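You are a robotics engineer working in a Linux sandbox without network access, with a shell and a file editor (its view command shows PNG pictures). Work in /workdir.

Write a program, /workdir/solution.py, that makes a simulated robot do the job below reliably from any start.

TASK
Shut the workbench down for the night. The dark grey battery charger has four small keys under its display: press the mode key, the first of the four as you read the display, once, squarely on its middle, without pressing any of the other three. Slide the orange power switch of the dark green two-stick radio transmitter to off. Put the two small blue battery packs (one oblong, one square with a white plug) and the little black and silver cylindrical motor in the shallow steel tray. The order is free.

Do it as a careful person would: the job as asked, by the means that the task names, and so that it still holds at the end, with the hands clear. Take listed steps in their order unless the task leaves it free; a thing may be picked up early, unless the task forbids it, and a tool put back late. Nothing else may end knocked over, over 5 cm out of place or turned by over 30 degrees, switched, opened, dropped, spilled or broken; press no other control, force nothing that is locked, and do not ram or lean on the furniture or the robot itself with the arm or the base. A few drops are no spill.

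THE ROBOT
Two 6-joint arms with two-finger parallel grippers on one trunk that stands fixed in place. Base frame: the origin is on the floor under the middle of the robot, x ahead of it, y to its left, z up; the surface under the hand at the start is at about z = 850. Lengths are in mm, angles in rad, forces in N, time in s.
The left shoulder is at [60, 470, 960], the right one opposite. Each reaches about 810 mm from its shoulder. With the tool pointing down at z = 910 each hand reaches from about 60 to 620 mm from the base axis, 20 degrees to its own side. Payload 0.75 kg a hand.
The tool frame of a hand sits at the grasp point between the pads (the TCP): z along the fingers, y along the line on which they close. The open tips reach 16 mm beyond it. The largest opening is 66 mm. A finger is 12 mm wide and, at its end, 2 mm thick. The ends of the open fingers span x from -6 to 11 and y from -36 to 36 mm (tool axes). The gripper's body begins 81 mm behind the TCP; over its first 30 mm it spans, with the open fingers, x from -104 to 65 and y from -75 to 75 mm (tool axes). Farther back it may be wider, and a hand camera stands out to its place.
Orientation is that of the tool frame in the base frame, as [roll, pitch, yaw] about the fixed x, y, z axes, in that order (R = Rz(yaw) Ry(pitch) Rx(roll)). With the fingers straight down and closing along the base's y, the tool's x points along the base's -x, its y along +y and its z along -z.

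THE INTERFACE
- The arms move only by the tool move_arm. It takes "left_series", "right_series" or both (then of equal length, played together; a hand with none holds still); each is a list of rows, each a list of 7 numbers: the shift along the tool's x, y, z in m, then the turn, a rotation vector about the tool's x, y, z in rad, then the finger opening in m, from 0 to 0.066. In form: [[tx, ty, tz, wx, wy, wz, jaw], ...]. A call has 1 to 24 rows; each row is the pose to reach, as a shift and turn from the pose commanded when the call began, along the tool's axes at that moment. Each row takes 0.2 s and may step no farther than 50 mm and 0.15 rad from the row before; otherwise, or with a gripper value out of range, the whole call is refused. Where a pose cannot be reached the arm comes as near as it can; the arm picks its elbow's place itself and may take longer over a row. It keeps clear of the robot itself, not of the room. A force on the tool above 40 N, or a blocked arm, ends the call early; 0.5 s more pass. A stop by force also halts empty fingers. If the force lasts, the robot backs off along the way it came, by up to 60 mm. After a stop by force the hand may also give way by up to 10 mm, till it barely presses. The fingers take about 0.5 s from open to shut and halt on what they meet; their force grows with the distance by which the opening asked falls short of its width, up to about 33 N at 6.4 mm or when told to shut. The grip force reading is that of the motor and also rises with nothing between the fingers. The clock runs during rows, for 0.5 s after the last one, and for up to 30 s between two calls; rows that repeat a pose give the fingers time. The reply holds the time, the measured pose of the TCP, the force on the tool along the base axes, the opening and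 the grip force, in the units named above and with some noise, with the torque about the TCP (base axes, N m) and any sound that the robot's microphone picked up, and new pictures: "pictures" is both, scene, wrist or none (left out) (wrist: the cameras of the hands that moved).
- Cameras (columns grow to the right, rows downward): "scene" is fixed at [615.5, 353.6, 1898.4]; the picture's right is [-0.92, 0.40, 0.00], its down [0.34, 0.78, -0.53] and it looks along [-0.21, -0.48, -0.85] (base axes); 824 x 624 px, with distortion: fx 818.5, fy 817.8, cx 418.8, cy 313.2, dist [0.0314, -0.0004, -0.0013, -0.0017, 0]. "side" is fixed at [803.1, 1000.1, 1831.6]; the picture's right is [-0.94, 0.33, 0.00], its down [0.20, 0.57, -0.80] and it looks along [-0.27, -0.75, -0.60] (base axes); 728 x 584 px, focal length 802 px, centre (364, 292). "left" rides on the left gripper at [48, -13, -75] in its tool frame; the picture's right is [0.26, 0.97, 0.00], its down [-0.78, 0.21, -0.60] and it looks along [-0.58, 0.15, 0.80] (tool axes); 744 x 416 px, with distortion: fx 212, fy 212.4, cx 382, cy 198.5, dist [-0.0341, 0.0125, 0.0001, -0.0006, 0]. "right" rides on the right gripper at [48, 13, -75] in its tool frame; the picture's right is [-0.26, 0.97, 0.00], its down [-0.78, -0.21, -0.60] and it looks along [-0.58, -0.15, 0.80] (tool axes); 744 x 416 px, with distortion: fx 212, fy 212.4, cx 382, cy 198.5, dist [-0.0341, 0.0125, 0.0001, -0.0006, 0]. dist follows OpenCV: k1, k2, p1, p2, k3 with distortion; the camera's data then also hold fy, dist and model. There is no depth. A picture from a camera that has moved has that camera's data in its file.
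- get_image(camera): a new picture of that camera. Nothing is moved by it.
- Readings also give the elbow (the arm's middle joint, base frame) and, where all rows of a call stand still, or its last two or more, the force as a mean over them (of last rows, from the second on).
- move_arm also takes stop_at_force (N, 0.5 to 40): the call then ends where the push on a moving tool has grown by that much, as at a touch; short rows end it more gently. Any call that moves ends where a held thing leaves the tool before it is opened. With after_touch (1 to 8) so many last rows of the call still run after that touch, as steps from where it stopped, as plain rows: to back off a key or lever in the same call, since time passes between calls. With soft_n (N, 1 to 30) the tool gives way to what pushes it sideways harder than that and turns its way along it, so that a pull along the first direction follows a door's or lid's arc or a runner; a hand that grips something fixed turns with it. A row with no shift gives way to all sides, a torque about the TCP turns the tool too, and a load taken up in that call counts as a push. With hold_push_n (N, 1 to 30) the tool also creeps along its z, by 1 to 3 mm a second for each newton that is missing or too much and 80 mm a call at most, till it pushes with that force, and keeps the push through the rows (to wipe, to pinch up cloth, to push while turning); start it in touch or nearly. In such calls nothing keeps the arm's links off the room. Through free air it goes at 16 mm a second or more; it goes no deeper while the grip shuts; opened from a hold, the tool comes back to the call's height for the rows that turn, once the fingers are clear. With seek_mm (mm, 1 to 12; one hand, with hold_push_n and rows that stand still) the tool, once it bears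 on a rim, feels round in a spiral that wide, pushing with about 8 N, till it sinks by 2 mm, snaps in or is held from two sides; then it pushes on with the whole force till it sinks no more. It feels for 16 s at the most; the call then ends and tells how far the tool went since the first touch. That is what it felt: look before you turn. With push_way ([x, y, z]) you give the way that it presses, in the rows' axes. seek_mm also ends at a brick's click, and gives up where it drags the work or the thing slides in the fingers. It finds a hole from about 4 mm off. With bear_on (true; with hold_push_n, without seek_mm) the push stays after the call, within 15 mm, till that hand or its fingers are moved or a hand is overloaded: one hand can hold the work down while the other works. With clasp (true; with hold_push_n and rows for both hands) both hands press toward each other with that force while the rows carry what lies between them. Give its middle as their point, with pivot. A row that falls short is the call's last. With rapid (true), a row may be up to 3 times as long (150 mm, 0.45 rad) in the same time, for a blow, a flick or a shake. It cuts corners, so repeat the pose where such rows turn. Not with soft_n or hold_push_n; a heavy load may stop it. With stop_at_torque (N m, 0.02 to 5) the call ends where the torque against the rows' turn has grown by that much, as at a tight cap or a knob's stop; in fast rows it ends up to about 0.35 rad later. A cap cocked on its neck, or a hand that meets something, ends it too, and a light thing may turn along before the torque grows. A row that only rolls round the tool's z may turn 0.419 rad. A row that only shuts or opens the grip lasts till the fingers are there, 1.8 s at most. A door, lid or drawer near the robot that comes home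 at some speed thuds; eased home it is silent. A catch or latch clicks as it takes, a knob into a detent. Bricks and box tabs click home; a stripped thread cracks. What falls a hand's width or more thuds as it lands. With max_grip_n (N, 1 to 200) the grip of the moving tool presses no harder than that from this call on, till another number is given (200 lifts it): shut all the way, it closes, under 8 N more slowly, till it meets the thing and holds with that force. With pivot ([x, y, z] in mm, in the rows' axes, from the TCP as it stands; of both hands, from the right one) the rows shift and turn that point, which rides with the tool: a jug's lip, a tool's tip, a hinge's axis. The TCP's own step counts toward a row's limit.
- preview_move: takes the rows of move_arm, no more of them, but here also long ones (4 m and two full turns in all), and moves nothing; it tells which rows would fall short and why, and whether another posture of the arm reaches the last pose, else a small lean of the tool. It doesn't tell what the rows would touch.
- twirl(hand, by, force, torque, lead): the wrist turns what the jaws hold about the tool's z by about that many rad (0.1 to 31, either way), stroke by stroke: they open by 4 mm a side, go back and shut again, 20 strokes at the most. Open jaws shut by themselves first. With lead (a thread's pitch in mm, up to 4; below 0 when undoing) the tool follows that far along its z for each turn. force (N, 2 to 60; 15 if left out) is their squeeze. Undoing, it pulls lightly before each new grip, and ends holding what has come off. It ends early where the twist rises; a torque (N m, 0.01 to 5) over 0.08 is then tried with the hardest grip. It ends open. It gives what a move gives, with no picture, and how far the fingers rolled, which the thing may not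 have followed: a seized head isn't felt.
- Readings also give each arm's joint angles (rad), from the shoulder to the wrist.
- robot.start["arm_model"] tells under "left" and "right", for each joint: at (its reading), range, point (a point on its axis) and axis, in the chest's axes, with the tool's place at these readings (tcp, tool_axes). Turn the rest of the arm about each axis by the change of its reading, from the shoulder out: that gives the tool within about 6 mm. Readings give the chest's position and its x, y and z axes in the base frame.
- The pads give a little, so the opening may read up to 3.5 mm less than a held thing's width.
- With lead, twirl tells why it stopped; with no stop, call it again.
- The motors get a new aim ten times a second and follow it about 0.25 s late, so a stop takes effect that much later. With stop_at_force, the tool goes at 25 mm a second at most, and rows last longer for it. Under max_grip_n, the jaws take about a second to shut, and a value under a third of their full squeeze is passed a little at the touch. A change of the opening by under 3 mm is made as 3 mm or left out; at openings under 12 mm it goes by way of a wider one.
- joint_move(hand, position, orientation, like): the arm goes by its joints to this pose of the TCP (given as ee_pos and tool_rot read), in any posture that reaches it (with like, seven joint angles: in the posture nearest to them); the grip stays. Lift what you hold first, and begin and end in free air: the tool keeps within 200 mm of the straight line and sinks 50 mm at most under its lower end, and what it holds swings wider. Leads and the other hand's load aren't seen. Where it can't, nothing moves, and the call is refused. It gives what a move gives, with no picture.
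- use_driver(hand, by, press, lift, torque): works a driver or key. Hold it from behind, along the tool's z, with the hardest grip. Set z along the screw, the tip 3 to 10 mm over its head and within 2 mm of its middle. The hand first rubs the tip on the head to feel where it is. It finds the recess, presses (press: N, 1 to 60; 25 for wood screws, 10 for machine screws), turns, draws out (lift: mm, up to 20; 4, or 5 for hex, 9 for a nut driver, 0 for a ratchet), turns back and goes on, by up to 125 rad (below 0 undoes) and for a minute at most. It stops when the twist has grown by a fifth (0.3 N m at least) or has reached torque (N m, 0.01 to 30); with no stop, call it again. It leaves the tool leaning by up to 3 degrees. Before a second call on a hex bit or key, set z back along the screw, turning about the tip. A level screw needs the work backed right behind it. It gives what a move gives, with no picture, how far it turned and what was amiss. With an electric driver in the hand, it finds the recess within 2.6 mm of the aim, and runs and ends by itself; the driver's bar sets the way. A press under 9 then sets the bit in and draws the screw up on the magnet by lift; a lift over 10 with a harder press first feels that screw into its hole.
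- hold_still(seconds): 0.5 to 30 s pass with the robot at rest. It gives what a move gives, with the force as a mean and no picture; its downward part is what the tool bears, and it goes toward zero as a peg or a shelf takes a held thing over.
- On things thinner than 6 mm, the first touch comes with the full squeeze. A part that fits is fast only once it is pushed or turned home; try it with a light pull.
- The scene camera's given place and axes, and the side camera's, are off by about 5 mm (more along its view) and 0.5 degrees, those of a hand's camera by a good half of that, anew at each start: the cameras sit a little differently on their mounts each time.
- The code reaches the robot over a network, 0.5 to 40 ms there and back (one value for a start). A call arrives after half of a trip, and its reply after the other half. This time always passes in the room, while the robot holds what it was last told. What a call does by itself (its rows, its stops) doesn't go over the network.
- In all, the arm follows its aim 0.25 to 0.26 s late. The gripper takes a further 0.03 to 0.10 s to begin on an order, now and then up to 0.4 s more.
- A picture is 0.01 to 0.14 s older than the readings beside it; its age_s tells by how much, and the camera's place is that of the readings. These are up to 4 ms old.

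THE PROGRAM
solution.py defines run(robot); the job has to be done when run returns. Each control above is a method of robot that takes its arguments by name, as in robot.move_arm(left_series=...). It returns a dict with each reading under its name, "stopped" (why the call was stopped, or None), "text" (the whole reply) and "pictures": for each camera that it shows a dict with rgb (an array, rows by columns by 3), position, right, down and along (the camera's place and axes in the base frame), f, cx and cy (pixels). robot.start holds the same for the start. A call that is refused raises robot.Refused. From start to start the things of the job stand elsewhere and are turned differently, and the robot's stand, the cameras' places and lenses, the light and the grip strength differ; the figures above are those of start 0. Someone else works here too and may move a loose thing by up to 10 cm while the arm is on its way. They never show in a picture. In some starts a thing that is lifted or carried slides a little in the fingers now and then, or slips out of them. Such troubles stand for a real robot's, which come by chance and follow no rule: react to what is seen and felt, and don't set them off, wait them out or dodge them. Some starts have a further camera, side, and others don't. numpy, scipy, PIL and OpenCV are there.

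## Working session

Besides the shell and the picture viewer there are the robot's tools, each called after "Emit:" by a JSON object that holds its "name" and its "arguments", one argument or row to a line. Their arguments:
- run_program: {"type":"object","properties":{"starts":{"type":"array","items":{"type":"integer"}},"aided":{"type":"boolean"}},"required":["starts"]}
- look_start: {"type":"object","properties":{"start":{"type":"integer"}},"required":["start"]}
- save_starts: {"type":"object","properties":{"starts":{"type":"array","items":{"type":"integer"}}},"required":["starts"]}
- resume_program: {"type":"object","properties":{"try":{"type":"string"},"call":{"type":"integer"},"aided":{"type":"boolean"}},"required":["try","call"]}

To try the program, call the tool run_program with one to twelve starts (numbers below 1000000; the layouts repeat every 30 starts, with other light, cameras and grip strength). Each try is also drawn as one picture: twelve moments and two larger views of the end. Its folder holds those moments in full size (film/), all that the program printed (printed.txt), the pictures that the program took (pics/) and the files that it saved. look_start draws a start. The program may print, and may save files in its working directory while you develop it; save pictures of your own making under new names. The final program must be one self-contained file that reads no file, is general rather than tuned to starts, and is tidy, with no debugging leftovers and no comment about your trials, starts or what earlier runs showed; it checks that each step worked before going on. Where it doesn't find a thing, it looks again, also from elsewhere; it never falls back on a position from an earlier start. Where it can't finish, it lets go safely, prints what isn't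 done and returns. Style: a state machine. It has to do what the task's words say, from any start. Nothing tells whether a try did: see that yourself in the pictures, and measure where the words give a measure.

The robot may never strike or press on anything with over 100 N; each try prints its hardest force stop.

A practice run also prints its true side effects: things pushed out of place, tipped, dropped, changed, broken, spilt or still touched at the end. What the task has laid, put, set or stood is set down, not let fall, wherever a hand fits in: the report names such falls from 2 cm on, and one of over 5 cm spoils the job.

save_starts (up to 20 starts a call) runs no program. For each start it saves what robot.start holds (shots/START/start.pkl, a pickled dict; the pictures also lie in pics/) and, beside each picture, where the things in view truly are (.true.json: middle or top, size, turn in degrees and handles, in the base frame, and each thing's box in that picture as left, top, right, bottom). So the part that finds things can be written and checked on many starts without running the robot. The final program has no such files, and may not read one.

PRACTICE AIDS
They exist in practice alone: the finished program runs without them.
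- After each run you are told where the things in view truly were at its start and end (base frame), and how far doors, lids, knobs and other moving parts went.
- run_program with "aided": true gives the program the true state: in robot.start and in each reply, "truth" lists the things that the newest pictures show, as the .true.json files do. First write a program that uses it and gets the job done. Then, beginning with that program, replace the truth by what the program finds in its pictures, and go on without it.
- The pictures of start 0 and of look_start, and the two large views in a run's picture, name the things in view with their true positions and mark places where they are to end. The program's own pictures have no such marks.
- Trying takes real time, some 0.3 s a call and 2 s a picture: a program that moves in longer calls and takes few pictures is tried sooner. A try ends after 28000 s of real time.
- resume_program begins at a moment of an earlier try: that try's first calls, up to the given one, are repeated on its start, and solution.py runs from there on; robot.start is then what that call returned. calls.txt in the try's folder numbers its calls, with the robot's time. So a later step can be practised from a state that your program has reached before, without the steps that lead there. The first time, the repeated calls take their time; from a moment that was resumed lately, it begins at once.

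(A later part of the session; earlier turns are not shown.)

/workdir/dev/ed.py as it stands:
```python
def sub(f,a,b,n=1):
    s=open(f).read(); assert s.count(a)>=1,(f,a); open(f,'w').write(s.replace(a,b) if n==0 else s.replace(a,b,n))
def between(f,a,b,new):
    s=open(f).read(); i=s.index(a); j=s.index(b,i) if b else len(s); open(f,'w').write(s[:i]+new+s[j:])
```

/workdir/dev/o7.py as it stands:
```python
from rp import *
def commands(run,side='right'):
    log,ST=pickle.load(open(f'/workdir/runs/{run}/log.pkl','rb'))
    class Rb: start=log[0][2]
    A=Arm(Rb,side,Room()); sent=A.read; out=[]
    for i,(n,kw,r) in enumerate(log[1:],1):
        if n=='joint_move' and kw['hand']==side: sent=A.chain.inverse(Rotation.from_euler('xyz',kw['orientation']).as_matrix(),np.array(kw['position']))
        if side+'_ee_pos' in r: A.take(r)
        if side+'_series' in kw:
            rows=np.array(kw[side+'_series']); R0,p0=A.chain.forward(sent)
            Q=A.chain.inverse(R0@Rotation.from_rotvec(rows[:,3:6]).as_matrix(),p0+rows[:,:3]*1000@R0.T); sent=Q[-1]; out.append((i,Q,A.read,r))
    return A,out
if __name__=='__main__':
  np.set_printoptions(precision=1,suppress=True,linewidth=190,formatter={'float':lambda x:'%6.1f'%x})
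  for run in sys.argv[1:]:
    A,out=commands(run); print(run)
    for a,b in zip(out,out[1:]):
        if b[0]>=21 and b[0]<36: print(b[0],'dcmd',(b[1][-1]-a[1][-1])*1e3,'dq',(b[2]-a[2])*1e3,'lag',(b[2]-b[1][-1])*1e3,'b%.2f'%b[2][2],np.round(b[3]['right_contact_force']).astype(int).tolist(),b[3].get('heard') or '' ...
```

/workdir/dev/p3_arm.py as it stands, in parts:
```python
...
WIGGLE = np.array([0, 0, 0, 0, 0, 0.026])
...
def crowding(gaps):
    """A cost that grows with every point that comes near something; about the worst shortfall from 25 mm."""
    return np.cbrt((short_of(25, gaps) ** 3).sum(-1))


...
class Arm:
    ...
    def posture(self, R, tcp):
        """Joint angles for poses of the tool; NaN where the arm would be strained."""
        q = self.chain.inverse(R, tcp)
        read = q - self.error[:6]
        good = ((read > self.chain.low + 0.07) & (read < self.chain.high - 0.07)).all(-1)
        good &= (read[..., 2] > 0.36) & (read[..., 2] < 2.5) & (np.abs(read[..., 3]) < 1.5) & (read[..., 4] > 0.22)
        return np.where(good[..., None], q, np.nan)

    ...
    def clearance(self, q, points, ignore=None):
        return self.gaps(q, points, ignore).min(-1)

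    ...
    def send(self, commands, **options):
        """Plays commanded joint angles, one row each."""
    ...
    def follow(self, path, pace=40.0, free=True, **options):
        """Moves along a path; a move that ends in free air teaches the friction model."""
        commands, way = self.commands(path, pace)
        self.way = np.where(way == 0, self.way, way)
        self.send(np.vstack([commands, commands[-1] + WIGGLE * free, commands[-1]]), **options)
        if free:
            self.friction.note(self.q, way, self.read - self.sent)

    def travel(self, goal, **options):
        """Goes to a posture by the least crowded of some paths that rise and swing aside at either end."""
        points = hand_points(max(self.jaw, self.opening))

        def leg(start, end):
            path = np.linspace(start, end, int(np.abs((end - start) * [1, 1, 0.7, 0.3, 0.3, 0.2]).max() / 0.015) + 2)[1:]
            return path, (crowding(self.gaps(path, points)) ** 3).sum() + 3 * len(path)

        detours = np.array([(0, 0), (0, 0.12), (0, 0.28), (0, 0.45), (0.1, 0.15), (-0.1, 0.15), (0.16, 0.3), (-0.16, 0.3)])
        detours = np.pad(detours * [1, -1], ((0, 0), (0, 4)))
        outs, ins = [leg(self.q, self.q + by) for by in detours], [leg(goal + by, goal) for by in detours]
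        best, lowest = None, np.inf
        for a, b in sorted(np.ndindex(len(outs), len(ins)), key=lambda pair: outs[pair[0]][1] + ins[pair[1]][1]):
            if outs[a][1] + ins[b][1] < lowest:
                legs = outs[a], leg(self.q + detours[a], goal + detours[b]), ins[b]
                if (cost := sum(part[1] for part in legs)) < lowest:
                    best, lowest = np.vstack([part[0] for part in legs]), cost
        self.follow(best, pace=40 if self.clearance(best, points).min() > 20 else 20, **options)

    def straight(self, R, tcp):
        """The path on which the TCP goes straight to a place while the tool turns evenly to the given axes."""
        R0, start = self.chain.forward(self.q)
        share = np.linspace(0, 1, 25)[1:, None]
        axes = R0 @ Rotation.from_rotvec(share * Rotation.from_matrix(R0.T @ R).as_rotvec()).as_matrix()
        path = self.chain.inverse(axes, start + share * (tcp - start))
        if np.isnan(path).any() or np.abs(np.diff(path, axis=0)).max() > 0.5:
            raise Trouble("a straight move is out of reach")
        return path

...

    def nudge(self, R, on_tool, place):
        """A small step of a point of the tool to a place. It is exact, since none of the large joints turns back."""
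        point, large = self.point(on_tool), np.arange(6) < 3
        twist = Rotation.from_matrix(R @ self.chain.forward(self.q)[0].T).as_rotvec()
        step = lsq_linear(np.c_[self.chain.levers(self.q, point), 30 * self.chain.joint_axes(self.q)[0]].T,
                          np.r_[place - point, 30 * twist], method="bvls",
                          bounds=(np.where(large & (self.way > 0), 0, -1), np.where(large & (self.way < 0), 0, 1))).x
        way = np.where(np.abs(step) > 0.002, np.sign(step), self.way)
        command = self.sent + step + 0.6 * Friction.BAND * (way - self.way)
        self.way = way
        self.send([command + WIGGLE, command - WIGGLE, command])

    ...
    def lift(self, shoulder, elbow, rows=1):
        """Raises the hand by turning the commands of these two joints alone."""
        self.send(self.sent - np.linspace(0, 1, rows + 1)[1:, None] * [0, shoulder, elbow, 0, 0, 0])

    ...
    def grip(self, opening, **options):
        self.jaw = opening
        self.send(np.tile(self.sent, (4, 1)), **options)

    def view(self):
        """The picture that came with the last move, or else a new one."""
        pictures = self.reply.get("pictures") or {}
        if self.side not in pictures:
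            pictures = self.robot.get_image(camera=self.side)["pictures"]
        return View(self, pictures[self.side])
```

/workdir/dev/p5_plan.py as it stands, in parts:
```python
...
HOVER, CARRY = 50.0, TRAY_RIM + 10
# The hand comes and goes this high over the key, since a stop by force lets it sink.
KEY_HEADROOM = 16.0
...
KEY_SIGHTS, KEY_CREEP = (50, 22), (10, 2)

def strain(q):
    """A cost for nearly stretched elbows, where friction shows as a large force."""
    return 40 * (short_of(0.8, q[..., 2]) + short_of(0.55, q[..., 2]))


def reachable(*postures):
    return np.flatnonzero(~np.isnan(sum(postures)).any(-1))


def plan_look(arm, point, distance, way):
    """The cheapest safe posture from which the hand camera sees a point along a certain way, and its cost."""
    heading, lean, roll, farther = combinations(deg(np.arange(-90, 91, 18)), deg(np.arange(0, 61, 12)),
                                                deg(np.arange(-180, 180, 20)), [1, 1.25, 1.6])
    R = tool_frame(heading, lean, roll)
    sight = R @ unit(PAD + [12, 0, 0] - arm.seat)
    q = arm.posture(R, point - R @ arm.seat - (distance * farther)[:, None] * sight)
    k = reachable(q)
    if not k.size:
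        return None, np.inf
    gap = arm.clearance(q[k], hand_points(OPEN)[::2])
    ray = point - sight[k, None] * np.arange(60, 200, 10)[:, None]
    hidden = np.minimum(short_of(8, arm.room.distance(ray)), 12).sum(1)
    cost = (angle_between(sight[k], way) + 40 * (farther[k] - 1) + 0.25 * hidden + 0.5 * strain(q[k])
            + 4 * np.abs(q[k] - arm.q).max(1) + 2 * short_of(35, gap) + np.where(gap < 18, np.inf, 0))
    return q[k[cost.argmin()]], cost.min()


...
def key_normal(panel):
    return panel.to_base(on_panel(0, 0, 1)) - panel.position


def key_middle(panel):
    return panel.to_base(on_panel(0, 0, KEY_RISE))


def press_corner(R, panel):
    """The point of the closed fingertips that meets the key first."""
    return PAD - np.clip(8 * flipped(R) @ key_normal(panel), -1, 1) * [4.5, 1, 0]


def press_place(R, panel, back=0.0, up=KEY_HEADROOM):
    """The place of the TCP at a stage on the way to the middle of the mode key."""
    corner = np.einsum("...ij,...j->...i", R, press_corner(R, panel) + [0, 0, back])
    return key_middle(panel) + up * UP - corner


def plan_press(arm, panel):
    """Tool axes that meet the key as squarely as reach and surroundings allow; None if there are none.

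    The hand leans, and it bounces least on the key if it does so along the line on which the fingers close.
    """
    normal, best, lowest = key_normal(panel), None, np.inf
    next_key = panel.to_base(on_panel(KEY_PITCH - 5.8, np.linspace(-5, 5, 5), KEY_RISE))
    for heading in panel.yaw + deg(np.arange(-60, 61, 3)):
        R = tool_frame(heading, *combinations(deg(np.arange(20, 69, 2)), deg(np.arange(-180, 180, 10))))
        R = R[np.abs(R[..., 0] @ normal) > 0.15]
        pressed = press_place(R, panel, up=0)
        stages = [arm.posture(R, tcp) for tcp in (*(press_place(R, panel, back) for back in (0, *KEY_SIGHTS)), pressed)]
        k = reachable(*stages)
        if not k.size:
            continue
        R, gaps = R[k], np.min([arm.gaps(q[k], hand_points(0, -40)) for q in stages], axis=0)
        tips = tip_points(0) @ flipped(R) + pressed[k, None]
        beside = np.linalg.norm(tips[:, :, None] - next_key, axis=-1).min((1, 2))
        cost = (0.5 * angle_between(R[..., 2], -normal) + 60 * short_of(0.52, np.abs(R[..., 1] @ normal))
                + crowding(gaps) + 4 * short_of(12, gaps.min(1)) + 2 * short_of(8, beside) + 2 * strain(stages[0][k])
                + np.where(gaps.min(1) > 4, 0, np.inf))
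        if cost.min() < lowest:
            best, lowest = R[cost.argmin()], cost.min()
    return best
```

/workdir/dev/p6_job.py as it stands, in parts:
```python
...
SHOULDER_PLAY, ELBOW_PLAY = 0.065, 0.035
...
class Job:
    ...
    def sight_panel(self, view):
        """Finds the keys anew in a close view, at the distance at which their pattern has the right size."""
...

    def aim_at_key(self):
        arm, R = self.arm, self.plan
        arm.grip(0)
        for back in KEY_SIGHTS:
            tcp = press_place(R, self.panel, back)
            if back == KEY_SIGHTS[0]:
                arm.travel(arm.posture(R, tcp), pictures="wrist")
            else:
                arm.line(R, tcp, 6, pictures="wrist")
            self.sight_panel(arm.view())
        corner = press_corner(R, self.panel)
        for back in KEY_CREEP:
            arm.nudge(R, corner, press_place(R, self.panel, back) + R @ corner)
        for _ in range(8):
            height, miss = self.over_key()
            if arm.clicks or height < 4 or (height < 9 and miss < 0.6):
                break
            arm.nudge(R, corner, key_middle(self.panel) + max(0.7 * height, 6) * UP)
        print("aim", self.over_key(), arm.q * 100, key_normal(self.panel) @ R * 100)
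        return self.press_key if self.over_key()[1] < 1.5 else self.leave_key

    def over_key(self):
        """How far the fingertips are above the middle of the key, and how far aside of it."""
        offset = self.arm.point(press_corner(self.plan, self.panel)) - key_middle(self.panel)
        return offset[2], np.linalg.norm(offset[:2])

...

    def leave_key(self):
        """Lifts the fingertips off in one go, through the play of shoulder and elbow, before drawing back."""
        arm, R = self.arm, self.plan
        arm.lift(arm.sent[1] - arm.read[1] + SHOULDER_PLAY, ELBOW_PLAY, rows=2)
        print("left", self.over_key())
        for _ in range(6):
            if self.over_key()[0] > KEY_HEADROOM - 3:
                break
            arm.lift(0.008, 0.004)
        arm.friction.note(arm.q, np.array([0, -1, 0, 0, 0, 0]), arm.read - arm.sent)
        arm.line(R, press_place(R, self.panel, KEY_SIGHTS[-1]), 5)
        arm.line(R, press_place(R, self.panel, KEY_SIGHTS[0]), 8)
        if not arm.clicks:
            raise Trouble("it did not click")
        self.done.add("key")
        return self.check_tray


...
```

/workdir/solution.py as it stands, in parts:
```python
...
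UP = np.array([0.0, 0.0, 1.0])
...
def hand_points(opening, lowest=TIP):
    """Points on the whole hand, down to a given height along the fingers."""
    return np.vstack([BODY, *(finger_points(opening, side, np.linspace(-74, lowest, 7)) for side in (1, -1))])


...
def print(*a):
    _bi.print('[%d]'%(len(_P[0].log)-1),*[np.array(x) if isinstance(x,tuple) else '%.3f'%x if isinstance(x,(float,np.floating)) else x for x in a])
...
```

```bash
cd /workdir/dev; cat s4.py; python s4.py 050_start29 76 88; python s4.py 050_start24 80 95; ls; cat var.sh mkx.py
```

```text
import pickle,numpy as np,sys
np.set_printoptions(precision=2,suppress=True,linewidth=190)
log,ST=pickle.load(open(f'/workdir/runs/{sys.argv[1]}/log.pkl','rb')); h=sys.argv[4] if len(sys.argv)>4 else 'right'
ev={}
for e in ST['ev']: ev.setdefault(e[0],[]).append(e[1])
for i in range(int(sys.argv[2]),int(sys.argv[3])):
    n,k,r=log[i]
    if h+'_ee_pos' not in r: continue
    print(i,n[:5],len(k.get('right_series',k.get('left_series',[]))), 'R' if 'right_series' in k else 'L', round(r['t'],1), r[h+'_ee_pos'], np.array(r[h+'_joint angles'])[[0,1,3,4,5,6]], r[h+'_opening'], r[h+'_contact_force'], r.get('heard') or '',ev.get(i,''))
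76 move_ 4 R 255.9 [646.4, -241.6, 1076.0] [ 0.48  0.5   1.02 -0.43  0.91 -2.51] 0.0 [-0.8, 0.2, 3.3]  
77 move_ 21 R 260.7 [705.0, -207.8, 929.8] [ 0.56  0.87  0.98 -1.12  0.71 -0.32] 0.0 [-1.5, 0.7, 4.1]  
78 move_ 8 R 266.4 [727.9, -214.8, 912.7] [ 0.52  0.97  0.83 -1.04  0.71 -0.42] 0.0 [-19.0, -11.2, 2.2]  
79 move_ 3 R 271.1 [739.0, -215.9, 910.5] [ 0.51  1.02  0.74 -1.02  0.72 -0.47] 0.0 [-19.3, -10.9, 4.0]  
80 move_ 3 R 272.3 [747.5, -215.8, 906.8] [ 0.5   1.08  0.64 -0.96  0.73 -0.54] 0.0 [-28.6, -17.3, 3.2]  
81 move_ 3 R 273.4 [749.2, -216.5, 904.4] [ 0.5   1.09  0.65 -1.    0.72 -0.49] 0.0 [-9.3, -4.6, 3.4]  
82 move_ 3 R 274.5 [748.1, -215.3, 899.8] [ 0.5   1.09  0.65 -0.97  0.72 -0.52] 0.0 [-17.7, -10.0, 4.3]  
83 move_ 3 R 275.6 [749.5, -216.6, 898.6] [ 0.5   1.1   0.64 -1.    0.72 -0.49] 0.0 [-4.0, -0.7, 4.8]  
84 move_ 3 R 276.7 [748.1, -216.4, 893.4] [ 0.5   1.1   0.64 -0.97  0.72 -0.52] 0.0 [5.2, 3.0, 2.9]  ['press_key']
85 move_ 3 R 278.1 [749.0, -216.8, 890.2] [ 0.5   1.1   0.65 -1.01  0.71 -0.47] 0.0 [-11.9, -4.3, 10.7] click, click ['leave_key']
86 move_ 2 R 279.0 [751.4, -215.8, 902.3] [ 0.5   1.1   0.64 -1.02  0.71 -0.46] 0.0 [-0.9, -0.1, -7.6]  
87 move_ 1 R 279.7 [753.1, -214.8, 910.6] [ 0.5   1.09  0.63 -1.01  0.71 -0.46] 0.0 [0.8, 2.2, -8.2]  
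80 move_ 3 R 273.7 [740.7, -267.0, 910.9] [ 0.45  0.94  0.91 -1.11  0.66 -0.35] 0.0 [-21.6, -9.8, 2.3]  
81 move_ 3 R 274.9 [747.6, -267.8, 906.2] [ 0.44  0.98  0.85 -1.08  0.67 -0.38] 0.0 [-12.0, -4.6, 2.7]  
82 move_ 3 R 276.0 [749.1, -266.2, 901.6] [ 0.44  0.99  0.84 -1.08  0.66 -0.39] 0.0 [-14.4, -5.8, 3.5]  
83 move_ 3 R 277.1 [750.1, -267.6, 898.3] [ 0.44  1.    0.83 -1.08  0.67 -0.39] 0.0 [-20.7, -10.7, 3.5]  
84 move_ 3 R 278.2 [749.4, -267.5, 895.7] [ 0.44  1.    0.83 -1.07  0.67 -0.39] 0.0 [-19.3, -9.9, 2.5]  ['press_key']
85 move_ 4 R 279.5 [750.9, -268.1, 890.2] [ 0.44  1.02  0.83 -1.11  0.67 -0.34] 0.0 [-13.4, -4.1, 10.0] click ['leave_key']
86 move_ 2 R 280.4 [754.4, -266.9, 897.3] [ 0.44  1.02  0.81 -1.11  0.66 -0.33] 0.0 [-2.2, -1.3, -9.9]  
87 move_ 1 R 281.3 [755.1, -266.6, 898.9] [ 0.44  1.02  0.81 -1.1   0.66 -0.34] 0.0 [17.7, 10.0, -12.7]  
88 move_ 1 R 282.0 [756.5, -266.9, 903.1] [ 0.43  1.02  0.8  -1.11  0.66 -0.34] 0.0 [4.6, 0.0, -14.9]  
89 move_ 10 R 283.0 [752.2, -267.5, 893.5] [ 0.44  1.01  0.83 -1.11  0.66 -0.33] 0.0 [-7.0, -3.7, -0.3]  
90 joint 0 L 283.7 [751.9, -267.6, 892.8] [ 0.44  1.01  0.83 -1.11  0.66 -0.33] 0.0 [15.0, 6.3, -4.5]  ['recover', 'let_go']
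91 move_ 8 R 284.7 [749.4, -266.3, 899.5] [ 0.44  0.99  0.85 -1.11  0.66 -0.32] 0.0 [-23.5, -11.4, 4.0]  
92 joint 0 L 285.4 [749.0, -265.8, 898.3] [ 0.44  0.99  0.85 -1.1   0.66 -0.33] 0.0 [16.5, 7.6, -4.7]  ['choose', 'finish']
93 move_ 24 R 290.9 [633.5, -465.4, 1143.2] [ 0.21  0.32  1.14 -0.73  1.05 -0.24] 0.0 [20.5, 4.9, 5.1]  
94 move_ 24 R 296.2 [224.0, -543.0, 1194.1] [-0.42 -0.66  1.7   0.    1.8  -0.05] 0.0 [6.0, -0.8, 8.5]  
base2.py
c1.py
ed.py
ev.py
ex3.py
gap.py
k1.py
k2.py
k3.py
lib.py
m1.py
m2.py
m3.py
m4.py
m5.py
m6.py
m7.py
mk
mkx.py
model.py
n1.py
n10.py
n2.py
n3.py
n4.py
n5.py
n6.py
n7.py
n8.py
n9.py
o1.py
o2.py
o3.py
o4.py
o5.py
o6.py
o7.py
o8.py
old
out
p1_geom.py
p2_cam.py
p3_arm.py
p4_find.py
p5_plan.py
p6_job.py
q1.py
q10.py
q11.py
q12.py
q13.py
q14.py
q15.py
q16.py
q17.py
q18.py
q2.py
q3.py
q4.py
q5.py
q6.py
q7.py
q8.py
q9.py
r1.py
r2.py
r3.py
r4.py
r5.py
r6.py
reg.py
rp.py
s1.py
s2.py
s3.py
s4.py
sheet.py
t4.py
t5.py
t6.py
tail.py
var.sh
x1.py
xb1.py
xb2.py
xb3.py
xb4.py
xb5.py
xb7.py
xb8.py
#!/bin/sh
# var.sh REPS 'V=...' runs...
r=$1; v=$2; shift; shift
python - "$r" "$v" <<'P'
import sys
s=open(__import__('os').environ.get('B','xb2.py')).read().replace('#V','    REPS=%s\n'%sys.argv[1]+''.join('    '+l+'\n' for l in sys.argv[2].split('\n')))
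open('xb5.py','w').write(s)
P
python mkx.py xb5.py "$@"
import sys,pickle,base64
from o7 import *
body=open(sys.argv[1]).read(); D={}
for run in sys.argv[2:]:
    log,ST=pickle.load(open(f'/workdir/runs/{run}/log.pkl','rb'))
    call,_,_,e=[e for e in ST['ev'] if e[1]=='press_key'][-1]
    A,out=commands(run); o=[x for x in out if x[0]==call][0]
    s=log[0][2]; st={k:v for k,v in s.items() if k not in('pictures','truth')}; st['pictures']={'right':{k:v for k,v in s['pictures']['right'].items() if k!='rgb'}}
    D[log[call][2]['t']]=(st,o[1][-1],e); print(run,call)
import os,re
src=re.sub(r'\n *print\("panel".*','',''.join(open(f).read() for f in sorted(glob.glob('p[1-6]_*.py'))))+f'''
import pickle,base64
DATA=pickle.loads(base64.b64decode({base64.b64encode(pickle.dumps(D))!r}))
def setup(robot):
    START,SENT,EV=DATA[min(DATA,key=lambda t:abs(t-robot.start['t']))]
    class Rb: start=START
    arm=Arm(Rb,'right',Room()); arm.robot=robot; arm.take(robot.start); arm.sent=SENT; arm.jaw=0; arm.error=EV['err'][0]
    return arm,Fit(*EV['panel']),EV['plan']
PLANS={os.environ.get('PLANS')}
'''+body
open('../solution.py','w').write(src)
```

```bash
cd /workdir/dev; cat xb2.py; cat xb8.py; cd ../runs; ls | tail -30; for r in 04[1-9]*; do echo == $r; tail -n 14 $r/printed.txt | cut -c1-200; done | tail -120
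```

```text
def run(robot):
    arm,panel,R=setup(robot); job=Job.__new__(Job); job.arm,job.plan,job.panel=arm,R,panel
    corner=press_corner(R,panel); rng=np.random.default_rng(1); res={}; off={}
    np.set_printoptions(precision=2,suppress=True); print(arm.q,key_normal(panel)@R)
    S,E=np.eye(6)[1],np.eye(6)[2]
    def key(): return max(t['now'] for t in arm.reply['truth'] if 'mode key' in t['name'])
    def keys(): return np.mean([t['centre'] for t in arm.reply['truth'] if t['name'].endswith(' key')],axis=0)
    k0,p0=keys(),panel.position.copy()
    def way(ang):
        r=unit((key_middle(panel)-arm.chain.shoulder)*[1,1,0]); return -UP*np.cos(deg(ang))+r*np.sin(deg(ang))
    def tr(mm,per,ang=0):
        R0,tcp=arm.chain.forward(arm.sent); n=max(1,round(abs(mm)/per))
        arm.send(arm.chain.inverse(R0,tcp+np.linspace(0,mm,n+1)[1:,None]*way(ang)))
    def push(h,per,over,ang=0):
        tr(h+over,per,ang); n=1
        for st in (8,8,8):
            if not arm.clicks: tr(st,per,ang); n+=1
        return n
    def hold(N,rows,ang=0):
        R0,tcp=arm.chain.forward(arm.sent); n=0
        while not arm.clicks and n<3:
            arm.send(np.tile(arm.sent,(rows,1)),hold_push_n=N,push_way=(way(ang)@R0).tolist()); n+=1
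        ANCH[0]=1; return n
    ANCH=[0]; ZERO=[]; GAPS={}
    def gap(): return job.over_key()[0]-(np.median(ZERO)+1.4 if ZERO else 0.5)
    def near(g,rows):
        for _ in range(12):
            if gap()<g+0.8 or arm.clicks: break
            tr(np.clip(0.7*(gap()-g),1.3,4),9)
        if arm.clicks: return 0
        g=gap(); R0,tcp=arm.chain.forward(arm.sent); arm.send(arm.chain.inverse(R0,tcp-np.cumsum(rows)[:,None]*UP)); n=1
        while not arm.clicks and n<4: tr(8,8); n+=1
        ZERO.append(job.over_key()[0]); GAPS.setdefault(str(rows),[]).append((g,arm.clicks)); return n
#V
    def up(play=SHOULDER_PLAY,w=0,**o):
        d=min(0,arm.read[1]-arm.sent[1]-play)
        J=arm.chain.levers(arm.q,arm.point(corner))[3:5]; W=np.zeros(6); W[3:5]=np.linalg.lstsq(J.T,key_normal(panel),rcond=None)[0]; W*=w/np.linalg.norm(W[3:5]@J)
        if o: 
            (R0,t0),(R1,t1)=arm.chain.forward(arm.sent),arm.chain.forward(arm.sent+S*d+W)
            row=np.r_[(t1-t0)@R0/1000,Rotation.from_matrix(R0.T@R1).as_rotvec(),0].tolist()
            arm.take(robot.move_arm(right_series=[row,row],rapid=True,pictures='none')); arm.sent=arm.sent+S*d+W
        else: arm.send([arm.sent+S*d/2+W,arm.sent+S*d+W] if w else [arm.sent+S*d])
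    def raw():
        k,h0=key(),job.over_key()[0]; lv=LEAVES[rng.integers(len(LEAVES))]
        LV[lv]()
        tr_=[(arm.clicks,round(job.over_key()[0],1))]
        for _ in range(6):
            if job.over_key()[0]>8: break
            arm.swing(-0.01); tr_.append((arm.clicks,round(job.over_key()[0],1)))
        arm.friction.note(arm.q,np.array([0,-1,0,0,0,0]),arm.read-arm.sent)
        arm.line(R,press_place(R,panel,40,8),12); tr_.append(arm.clicks); arm.line(R,press_place(R,panel,26,7),8)
        res.setdefault('L '+lv,[]).append(arm.clicks); off.setdefault('L '+lv,[]).append([k,h0,tr_[0][1]])
        if arm.clicks: print(name,lv,'key %.2f h %.1f'%(k,h0),*[str(x).replace('np.float64','') for x in tr_])
    def leave():
        for _ in range(3):
            try: return raw()
            except Stopped: res.setdefault('leave stops',[]).append(name)
    def aim():
        for stage in KEY_CREEP: arm.nudge(R,corner,press_place(R,panel,*stage)+R@corner)
        for _ in range(7):
            height,miss=job.over_key()
            if arm.clicks or height<4 or miss<0.6: break
            arm.nudge(R,corner,key_middle(panel)+max(height-1,6)*UP)
    first=True
    for rep in range(REPS):
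        if np.abs(keys()-k0)[0]>10: break
        for name,f in V.items():
            panel.position=p0+(keys()-k0)*[1,1,0]
            if not first:
                try: aim()
                except Stopped: pass
            first=False
            h,miss=job.over_key(); kk=keys()
            if miss<1.5 and not arm.clicks:
                try: n=f(h+rng.uniform(-2,2)*(rep>0))
                except Stopped: n=-1
                off.setdefault(name,[]).append((arm.point(corner)-key_middle(panel))@turn(2,panel.yaw)@turn(1,-PANEL_SLOPE))
                c=arm.clicks; arm.clicks=0; leave()
                off[name][-1][1]=(keys()-kk)[0]
                res.setdefault(name,[]).append('%d%s%s'%(c,'/' if arm.clicks else '','' if n==1 else '(%d)'%n))
            else:
                c=arm.clicks; leave(); res.setdefault(name,[]).append('x%d'%c)
            arm.clicks=0
    from collections import Counter
    for k,v in GAPS.items(): print(k,'gaps',np.histogram([g for g,c in v],[-9,0,1,2,3,4,9])[0],'doubles at',*['%.1f'%g for g,c in v if c>1])
    for k,v in res.items(): print(k,dict(Counter(v)),*([np.round(f(off[k],axis=0),1) for f in (np.mean,np.std)] if k in off else []))
def run(robot):
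    arm,panel,R=setup(robot); job=Job.__new__(Job); job.arm,job.plan,job.panel=arm,R,panel
    arm.swing(-0.06)
    for rv in PLANS:
        arm.line(R,press_place(R,job.panel,55,6),10); job.plan=R=Rotation.from_rotvec(rv).as_matrix()
        for st in KEY_SIGHTS:
            arm.line(R,press_place(R,job.panel,*st),10,pictures='wrist'); job.sight_panel(arm.view())
        trial(robot,job,arm,job.panel,R)
def trial(robot,job,arm,panel,R):
    corner=press_corner(R,panel); rng=np.random.default_rng(1); res={}; off={}
    np.set_printoptions(precision=2,suppress=True); print(arm.q,key_normal(panel)@R)
    S,E=np.eye(6)[1],np.eye(6)[2]
    def key(): return max(t['now'] for t in arm.reply['truth'] if 'mode key' in t['name'])
    def keys(): return np.mean([t['centre'] for t in arm.reply['truth'] if t['name'].endswith(' key')],axis=0)
    k0,p0=keys(),panel.position.copy()
    def way(ang):
        r=unit((key_middle(panel)-arm.chain.shoulder)*[1,1,0]); return -UP*np.cos(deg(ang))+r*np.sin(deg(ang))
    def tr(mm,per,ang=0):
        R0,tcp=arm.chain.forward(arm.sent); n=max(1,round(abs(mm)/per))
        arm.send(arm.chain.inverse(R0,tcp+np.linspace(0,mm,n+1)[1:,None]*way(ang)))
    def push(h,per,over,ang=0):
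        tr(h+over,per,ang); n=1
        for st in (8,8,8):
            if not arm.clicks: tr(st,per,ang); n+=1
        return n
    def hold(N,rows,ang=0):
        R0,tcp=arm.chain.forward(arm.sent); n=0
        while not arm.clicks and n<3:
            arm.send(np.tile(arm.sent,(rows,1)),hold_push_n=N,push_way=(way(ang)@R0).tolist()); n+=1
        ANCH[0]=1; return n
    ANCH=[0]; ZERO=[]; GAPS={}
    def gap(): return job.over_key()[0]-(np.median(ZERO)+1.4 if ZERO else 0.5)
    def near(g,rows):
        for _ in range(12):
            if gap()<g+0.8 or arm.clicks: break
            tr(np.clip(0.7*(gap()-g),1.3,4),9)
        if arm.clicks: return 0
        g=gap(); R0,tcp=arm.chain.forward(arm.sent); arm.send(arm.chain.inverse(R0,tcp-np.cumsum(rows)[:,None]*UP)); n=1
        while not arm.clicks and n<4: tr(8,8); n+=1
        ZERO.append(job.over_key()[0]); GAPS.setdefault(str(rows),[]).append((g,arm.clicks)); return n
#V
    def up(play,e=0,rows=2):
        d=min(0,arm.read[1]-arm.sent[1]-play)
        arm.send(arm.sent+np.linspace(0,1,rows+1)[1:,None]*(S*d-E*e/1000))
    def F(): return np.linalg.norm(arm.reply['right_contact_force'])
    def raw():
        k,f0=key(),F(); lv=LEAVES[rng.integers(len(LEAVES))]; st='a'; h1=f1=f2=np.nan
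        try:
            LV[lv](); h1,f1=job.over_key()[0],F(); st='b'
            for _ in range(6):
                if job.over_key()[0]>8: break
                arm.swing(-0.01)
            st='c'; f2=F(); arm.friction.note(arm.q,np.array([0,-1,0,0,0,0]),arm.read-arm.sent)
            arm.line(R,press_place(R,panel,32,10),12); arm.line(R,press_place(R,panel,26,7),8); st=''
        finally:
            if k>0.9: res.setdefault('L '+lv,[]).append('%d%s'%(arm.clicks,st)); off.setdefault('L '+lv,[]).append([f0,f1,f2,h1])
    def leave():
        for _ in range(3):
            try: return raw()
            except Stopped: pass
    def aim():
        for stage in KEY_CREEP: arm.nudge(R,corner,press_place(R,panel,*stage)+R@corner)
        for _ in range(7):
            height,miss=job.over_key()
            if arm.clicks or height<4 or miss<0.6: break
            arm.nudge(R,corner,key_middle(panel)+max(height-1,6)*UP)
    first=False
    for rep in range(REPS):
        if np.abs(keys()-k0)[0]>10: break
        for name,f in V.items():
            panel.position=p0+(keys()-k0)*[1,1,0]
            if not first:
                try: aim()
                except Stopped: pass
            first=False
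            h,miss=job.over_key(); kk=keys()
            if miss<1.5 and not arm.clicks:
                try: n=f(h+rng.uniform(-2,2)*(rep>0))
                except Stopped: n=-1
                off.setdefault(name,[]).append((arm.point(corner)-key_middle(panel))@turn(2,panel.yaw)@turn(1,-PANEL_SLOPE))
                c=arm.clicks; arm.clicks=0; leave()
                off[name][-1][1]=(keys()-kk)[0]
                res.setdefault(name,[]).append('%d%s%s'%(c,'/' if arm.clicks else '','' if n==1 else '(%d)'%n))
            else:
                c=arm.clicks; leave(); res.setdefault(name,[]).append('x%d'%c)
            arm.clicks=0
    from collections import Counter
    for k,v in GAPS.items(): print(k,'gaps',np.histogram([g for g,c in v],[-9,0,1,2,3,4,9])[0],'doubles at',*['%.1f'%g for g,c in v if c>1])
    for k,v in res.items(): print(k,dict(Counter(v)),*([np.round(f(off[k],axis=0),1) for f in (np.nanmean,np.nanstd)] if k in off else []))
031_start16
032_start16
033_start16
034_start16
035_start16
036_start16
037_start16
038_start17
039_start14
040_start20
040_start22
040_start23
040_start24
040_start26
040_start27
041_start17
041_start24
041_start27
042_start27
043_start27
044_start22
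045_start24
046_start27
047_start22
048_start27
049_start27
050_start23
050_start24
050_start28
050_start29
== 041_start17
[21] panel 0.31 [ 757.5 -265.5  882.5] 11 0.11
[23] panel [ 758.  -265.7  884.2] 8 0.28 164
[24] panel [ 758.3 -266.   883.6] 9 0.33 135
[33] aim [5.9 0.1]
[34] heard: click
[34] press 1 [ 1.7  0.2 -0.7]
[42] The workbench is shut down.
[42] cpu 63
== 041_start24
[21] panel 0.29 [ 762.  -254.2  882.5] 10 0.09
[23] panel [ 763.3 -255.6  881.9] 9 0.25 164
[24] panel [ 764.1 -255.8  881.9] 8 0.31 141
[29] aim [9.1 0.4]
[30] heard: click
[30] press 1 [ 1.3 -1.5 -0.2]
[38] The workbench is shut down.
[38] cpu 63
== 041_start27
[21] panel 0.25 [ 759.2 -313.   882.5] 9 0.19
[23] panel [ 761.2 -313.6  881.2] 8 0.27 158
[24] panel [ 761.  -313.6  881.2] 8 0.28 132
[31] aim [7.3 0.1]
[32] heard: click
[32] press 1 [ 2.8 -0.  -0.8]
[40] The workbench is shut down.
[40] cpu 64
== 042_start27
[ 0.37 -0.46  0.78 -1.1   0.61 -1.07] [ 0.55 -0.24 -0.8 ]
p5.5 {'1': 21, '1/': 3, '2': 1} [ 2.5  0.  -0.8] [0.6 0.  0.2]
p3 {'1': 21, '1/': 2, '2': 2} [ 2.5  0.  -0.8] [0.8 0.1 0.2]
h3 {'1': 17, '2': 3, 'x0': 4, '1/': 1} [ 2.1  0.  -0.5] [0.6 0.  0.3]
== 043_start27
p5.5o22 w15 key 1.20 h -0.3 (1, (6.4)) (1, (13.3)) 1
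p5.5o22 w15 key 1.20 h -0.1 (1, (10.0)) 1
p4o18 w15 key 1.20 h -0.4 (1, (10.0)) 1
p5.5o22 w15 key 1.20 h -0.3 (1, (9.3)) 1
p4o18 w15 key 1.20 h -0.3 (1, (8.8)) 1
p5.5o22 w15 key 1.20 h -0.3 (1, (11.5)) 1
p4o18 w15 key 1.20 h 0.0 (1, (8.1)) 1
L w15 {1: 13, 0: 18} [ 1.1  0.2 10.7] [0.3 0.7 2.1]
p5.5 {'1/': 2, '1': 25, '2': 2, 'x0': 1} [ 2.3  0.  -0.9] [0.8 0.1 0.2]
leave stops {'p5.5o22': 1, 'p4o18': 1}
p5.5o22 {'1': 21, '2': 1, '1/': 7, 'x0': 1} [ 2.9  0.4 -1.4] [0.7 0.5 0.3]
p4o18 {'1': 23, 'x0': 3, '1/': 4} [ 2.7  0.1 -1.1] [0.8 0.5 0.3]
L rap {0: 28} [1.1 0.7 1.6] [0.3 1.9 2.2]
L sw {0: 31} [1.1 0.6 1.3] [0.4 1.8 1.8]
== 044_start22
[ 0.53 -0.25  0.4  -1.    0.77 -0.68] [ 0.35 -0.52 -0.78]
fast {'x1': 7, '3/': 1, '2': 3, '3': 5, 'x0': 4} [-2.2  0.   0.   1.  10.6  0.1] [1.1 0.5 0.9 0.4 1.5 0.3]
6 {'3': 8, '1': 1, 'x1': 6, '7': 1, '2': 3, 'x0': 1} [-2.2 -0.6 -0.1  1.1 12.3  0.1] [0.7 0.5 0.4 0.2 1.7 0.1]
3 {'2': 7, '4': 3, 'x0': 2, '3': 3, 'x1': 3, '1': 2} [-2.4 -0.8 -0.2  1.2 12.   0.1] [0.7 0.4 0.3 0.1 1.5 0.1]
== 045_start24
a sw65 key -0.00 h 23.5 (4, (29.9)) 4
b sw key -0.00 h 19.2 (4, (19.3)) 4
c sw key -0.00 h 18.0 (1, (18.0)) 1
b sw key 1.20 h 0.1 (1, (1.3)) (1, (2.8)) (1, (11.3)) 1
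b sw key 1.20 h -0.8 (0, (-0.0)) (1, (0.2)) (1, (0.9)) (1, (3.4)) (1, (8.7)) 1
(12, 6) gaps [ 0  3 12 11  5  0] doubles at
(4, 12, 4) gaps [ 1  5 13  8  4  0] doubles at
(7, 7, 5) gaps [ 1  8  7 12  3  0] doubles at
L sw {0: 50, 4: 1, 1: 3} [1.2 0.3 1. ] [0.2 3.6 3.6]
a {'1': 30, 'x4': 1, '1/': 1} [ 1.6  0.  -1.1] [0.8 0.3 0.4]
b {'1': 28, 'x4': 1, '1/': 3} [ 1.9  0.2 -1.3] [0.5 0.4 0.4]
c {'1': 31, 'x1': 1} [ 1.6  0.2 -1.2] [0.5 0.4 0.4]
L sw65 {0: 38, 4: 1} [1.2 0.3 4.7] [0.2 3.8 5. ]
leave stops {'c': 3, 'a': 3, 'b': 3}
== 046_start27
[ 0.37 -0.46  0.78 -1.1   0.61 -1.07] [ 0.55 -0.24 -0.8 ]
c rap70 key 1.20 h -0.0 (1, (9.7)) 1
(12, 4) gaps [ 0  3  5 13 11  1] doubles at 2.5 2.7 3.3
(7, 7, 3) gaps [ 0  0 11 10  9  2] doubles at 1.7 2.6
L sw65 {0: 42} [1.1 0.4 4.6] [0.3 1.  1.8]
a {'1': 30, '2': 3, 'x0': 1} [ 2.2  0.  -0.8] [0.9 0.1 0.2]
c {'1': 29, 'x0': 2, '2': 2, '1/': 1} [ 2.4  0.  -0.9] [0.8 0.1 0.2]
p {'1': 30, '2': 4} [ 2.2  0.  -0.8] [0.7 0.  0.2]
L rap70 {0: 59, 1: 1} [1.2 0.3 8.2] [0.2 0.8 2.1]
== 047_start22
[ 0.53 -0.25  0.4  -1.    0.77 -0.68] [ 0.35 -0.52 -0.78]
a rap70 key -0.00 h 1.6 (1, (5.2)) (1, (11.1)) 1
(12, 4) gaps [3 9 8 6 4 3] doubles at 1.8 4.5
(7, 7, 3) gaps [3 8 5 8 6 3] doubles at
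L sw65 {0: 45} [ 1.2 -0.3  2.3] [0.2 0.7 2.5]
a {'1': 31, '2': 2, 'x0': 1} [ 0.9  0.  -1. ] [0.8 0.  0.2]
c {'1': 33, 'x0': 1} [ 1.  0. -1.] [0.8 0.  0.2]
p {'1': 33, 'x0': 1} [ 1.1  0.  -0.8] [0.8 0.1 0.2]
L rap70 {0: 56, 1: 1} [ 1.2 -0.4  5.1] [0.2 0.4 4.3]
== 048_start27
c sw65 key 1.00 h 0.8 (1, (3.5)) (1, (9.0)) 1
c sw65 key -0.00 h 0.9 (1, (6.1)) (1, (10.8)) 1
p sw65 key 0.90 h -0.3 (1, (0.6)) (1, (7.9)) (1, (14.0)) 1
c sw65 key 1.20 h 0.5 (1, (1.9)) (1, (7.3)) (1, (11.4)) 1
c sw65 key 0.60 h 1.0 (1, (7.9)) (1, (14.7)) 1
c sw65 key -0.00 h 6.3 (2, (4.5)) (2, (15.8)) 2
p sw65 key -0.00 h 4.1 (1, (10.1)) 1
p sw65 key 1.00 h 0.4 (1, (1.2)) (1, (7.7)) (1, (11.7)) 1
c sw65 key 0.70 h 0.8 (1, (1.4)) (1, (6.0)) (1, (17.9)) 1
(7, 7, 3) gaps [2 1 8 4 4 0] doubles at 1.1
leave stops {'c': 19, 'p': 15}
L sw65 {0: 32, 1: 9, 2: 1} [0.7 1.7 4.8] [0.6 3.2 3.7]
c {'1': 13, '1/': 5, '1(0)': 2, 'x2': 1, '2': 1} [ 1.3  0.1 -1.3] [0.6 0.2 0.4]
p {'1': 16, '1/': 4, '2': 1, '0(4)': 1} [ 1.2  0.  -0.9] [1.1 0.1 1. ]
== 049_start27
[ 0.44 -0.39  0.55 -0.95  0.96 -0.24] [ 0.25 -0.55 -0.8 ]
L e20r4 {'0b': 3, '0': 12, '0c': 2} [13.4 14.5 19.8  3.3] [3.2 7.4 9.  2. ]
p {'1': 78, 'x4': 2, 'x5': 1, '1/': 6, 'x0': 2, '1(2)': 1} [ 1.1  0.  -1.6] [0.7 0.2 0.3]
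L e20 {'0b': 4, '0': 11, '0c': 1} [14.9 14.1 17.4  3.1] [3.9 5.9 8.7 1.6]
L e35 {'5c': 1, '0': 14} [13.   9.1 12.9  7.3] [4.2 2.2 8.7 2. ]
L e35r4 {'1c': 1, '0c': 1, '0': 16, '2': 1, '1': 1} [12.4 12.2 14.   8.7] [3.6 7.1 7.9 2.9]
L e0 {'0b': 10, '2a': 1, '0': 5, '1a': 1, '1b': 1, '1': 1} [12.  21.  24.   0.1] [ 2.1 10.1  7.1  0.5]
```

```bash
cd /workdir/dev; mkdir -p old/v50; cp p[1-6]_*.py old/v50/; cat ed.py; cat > e1.py <<'E'
from ed import *
between('p3_arm.py','    def travel(self, goal','    def straight(self','''    def folding(self, q, points):
        """Postures by which a nearly stretched arm rises and then bends its elbow, if there is room for that.

        Shoulder and elbow always turn the same way: against each other, their friction would read as a large force.
        """
        bend = 0.9 - q[2]
        lifted = q - [0, 0.7 * bend + 0.08, 0.02, 0, 0, 0]
        corners = np.array([q, lifted, lifted + [0, 0.03, bend, 0, 0, 0]])
        gaps = self.clearance(np.linspace(corners[:-1], corners[1:], 20), points)
        return corners if bend > 0.1 and gaps.min() > min(gaps[0, 0] - 3, 15) else corners[:1]

    def travel(self, goal, **options):
        """Goes to a posture through free air."""
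        points = hand_points(max(self.jaw, self.opening))
        for corner in self.folding(self.q, points)[1:]:
            self.swing(corner)
        *corners, folded = self.folding(goal, points)
        path = self.route(folded, points)
        pace = 40 if self.clearance(path, points).min() > 20 else 20
        self.follow(path, pace, **({} if corners else options))
        for corner in corners[:0:-1]:
            self.swing(corner)
        if corners:
            self.swing(goal, **options)

    def swing(self, goal, **options):
        self.follow(np.linspace(self.q, goal, 12)[1:], 25, **options)

    def route(self, goal, points):
        """The least crowded of some paths to a posture that rise and swing aside at either end."""
        def leg(start, end):
            steps = int(np.abs((end - start) * [1, 1, 0.7, 0.3, 0.3, 0.2]).max() / 0.015) + 2
            path = np.linspace(start, end, steps)[1:]
            return path, (crowding(self.gaps(path, points)) ** 3).sum() + 3 * len(path)

        detours = (0, 0), (0, 0.12), (0, 0.28), (0, 0.45), (0.1, 0.15), (-0.1, 0.15), (0.16, 0.3), (-0.16, 0.3)
        detours = np.array([(aside, -up, 0, 0, 0, 0) for aside, up in detours])
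        outs, ins = [leg(self.q, self.q + by) for by in detours], [leg(goal + by, goal) for by in detours]
        best, lowest = None, np.inf
        for a, b in sorted(np.ndindex(len(outs), len(ins)), key=lambda pair: outs[pair[0]][1] + ins[pair[1]][1]):
            if outs[a][1] + ins[b][1] < lowest:
                legs = outs[a], leg(self.q + detours[a], goal + detours[b]), ins[b]
                if (cost := sum(part[1] for part in legs)) < lowest:
                    best, lowest = np.vstack([part[0] for part in legs]), cost
        return best

''')
sub('p3_arm.py','    def nudge(self, R, on_tool, place):','    def nudge(self, R, on_tool, place, **options):')
sub('p3_arm.py','''        self.send([command + WIGGLE, command - WIGGLE, command])''','''        rows = np.linspace(self.sent, command, int(np.linalg.norm(place - point) / 6) + 2)[1:-1]
        self.send([*rows, command + WIGGLE, command - WIGGLE, command], **options)''')
between('p5_plan.py','# The hand comes and goes','def strain','''KEY_SIGHTS = (50, 22)


''')
between('p5_plan.py','def press_place','def plan_press','''def press_place(R, panel):
    """The place of the TCP at which the fingertips touch the middle of the mode key."""
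    return key_middle(panel) - np.einsum("...ij,...j->...i", R, press_corner(R, panel))


def raised(q, height):
    """Postures in which the shoulder has lifted the outstretched hand by about a height."""
    return q - [0, height / 700, 0, 0, 0, 0]


''')
sub('p5_plan.py','''        pressed = press_place(R, panel, up=0)
        stages = [arm.posture(R, tcp) for tcp in (*(press_place(R, panel, back) for back in (0, *KEY_SIGHTS)), pressed)]
        k = reachable(*stages)
        if not k.size:
            continue
        R, gaps = R[k], np.min([arm.gaps(q[k], hand_points(0, -40)) for q in stages], axis=0)
''','''        pressed = press_place(R, panel)
        q = arm.posture(R, pressed)
        k = reachable(q)
        if not k.size:
            continue
        R, gaps = R[k], np.min([arm.gaps(raised(q[k], up), hand_points(0, -40)) for up in (0, 25, 50, 90)], axis=0)
''')
sub('p5_plan.py','2 * strain(stages[0][k])','strain(q[k])')
between('p6_job.py','    def aim_at_key','    def over_key','''    def aim_at_key(self):
        """Comes down over the key from above, by ever smaller steps."""
        arm, R = self.arm, self.plan
        corner = press_corner(R, self.panel)
        arm.grip(0)
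        arm.travel(raised(arm.posture(R, press_place(R, self.panel)), KEY_SIGHTS[0]), pictures="wrist")
        self.sight_panel(arm.view())
        arm.nudge(R, corner, key_middle(self.panel) + KEY_SIGHTS[1] * UP, pictures="wrist")
        self.sight_panel(arm.view())
        for _ in range(8):
            height, miss = self.over_key()
            if arm.clicks or height < 4 or (height < 9 and miss < 0.6):
                break
            arm.nudge(R, corner, key_middle(self.panel) + max(0.65 * height, 6) * UP)
        print("aim", self.over_key(), arm.q * 100, key_normal(self.panel) @ R * 100)
        return self.press_key if self.over_key()[1] < 1.5 else self.leave_key

''')
between('p6_job.py','    def leave_key','        if not arm.clicks:\n            raise','''    def leave_key(self):
        """Lifts the fingertips off in one go, through the play of shoulder and elbow."""
        arm = self.arm
        arm.lift(arm.sent[1] - arm.read[1] + SHOULDER_PLAY + 0.06, ELBOW_PLAY, rows=4)
        print("left", self.over_key())
''')
E
python e1.py; ./mk; sed -i "s/^SKIP=\[\]/SKIP=[*ITEMS,'switch']/" ../solution.py
```

```text
def sub(f,a,b,n=1):
    s=open(f).read(); assert s.count(a)>=1,(f,a); open(f,'w').write(s.replace(a,b) if n==0 else s.replace(a,b,n))
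def between(f,a,b,new):
    s=open(f).read(); i=s.index(a); j=s.index(b,i) if b else len(s); open(f,'w').write(s[:i]+new+s[j:])
```

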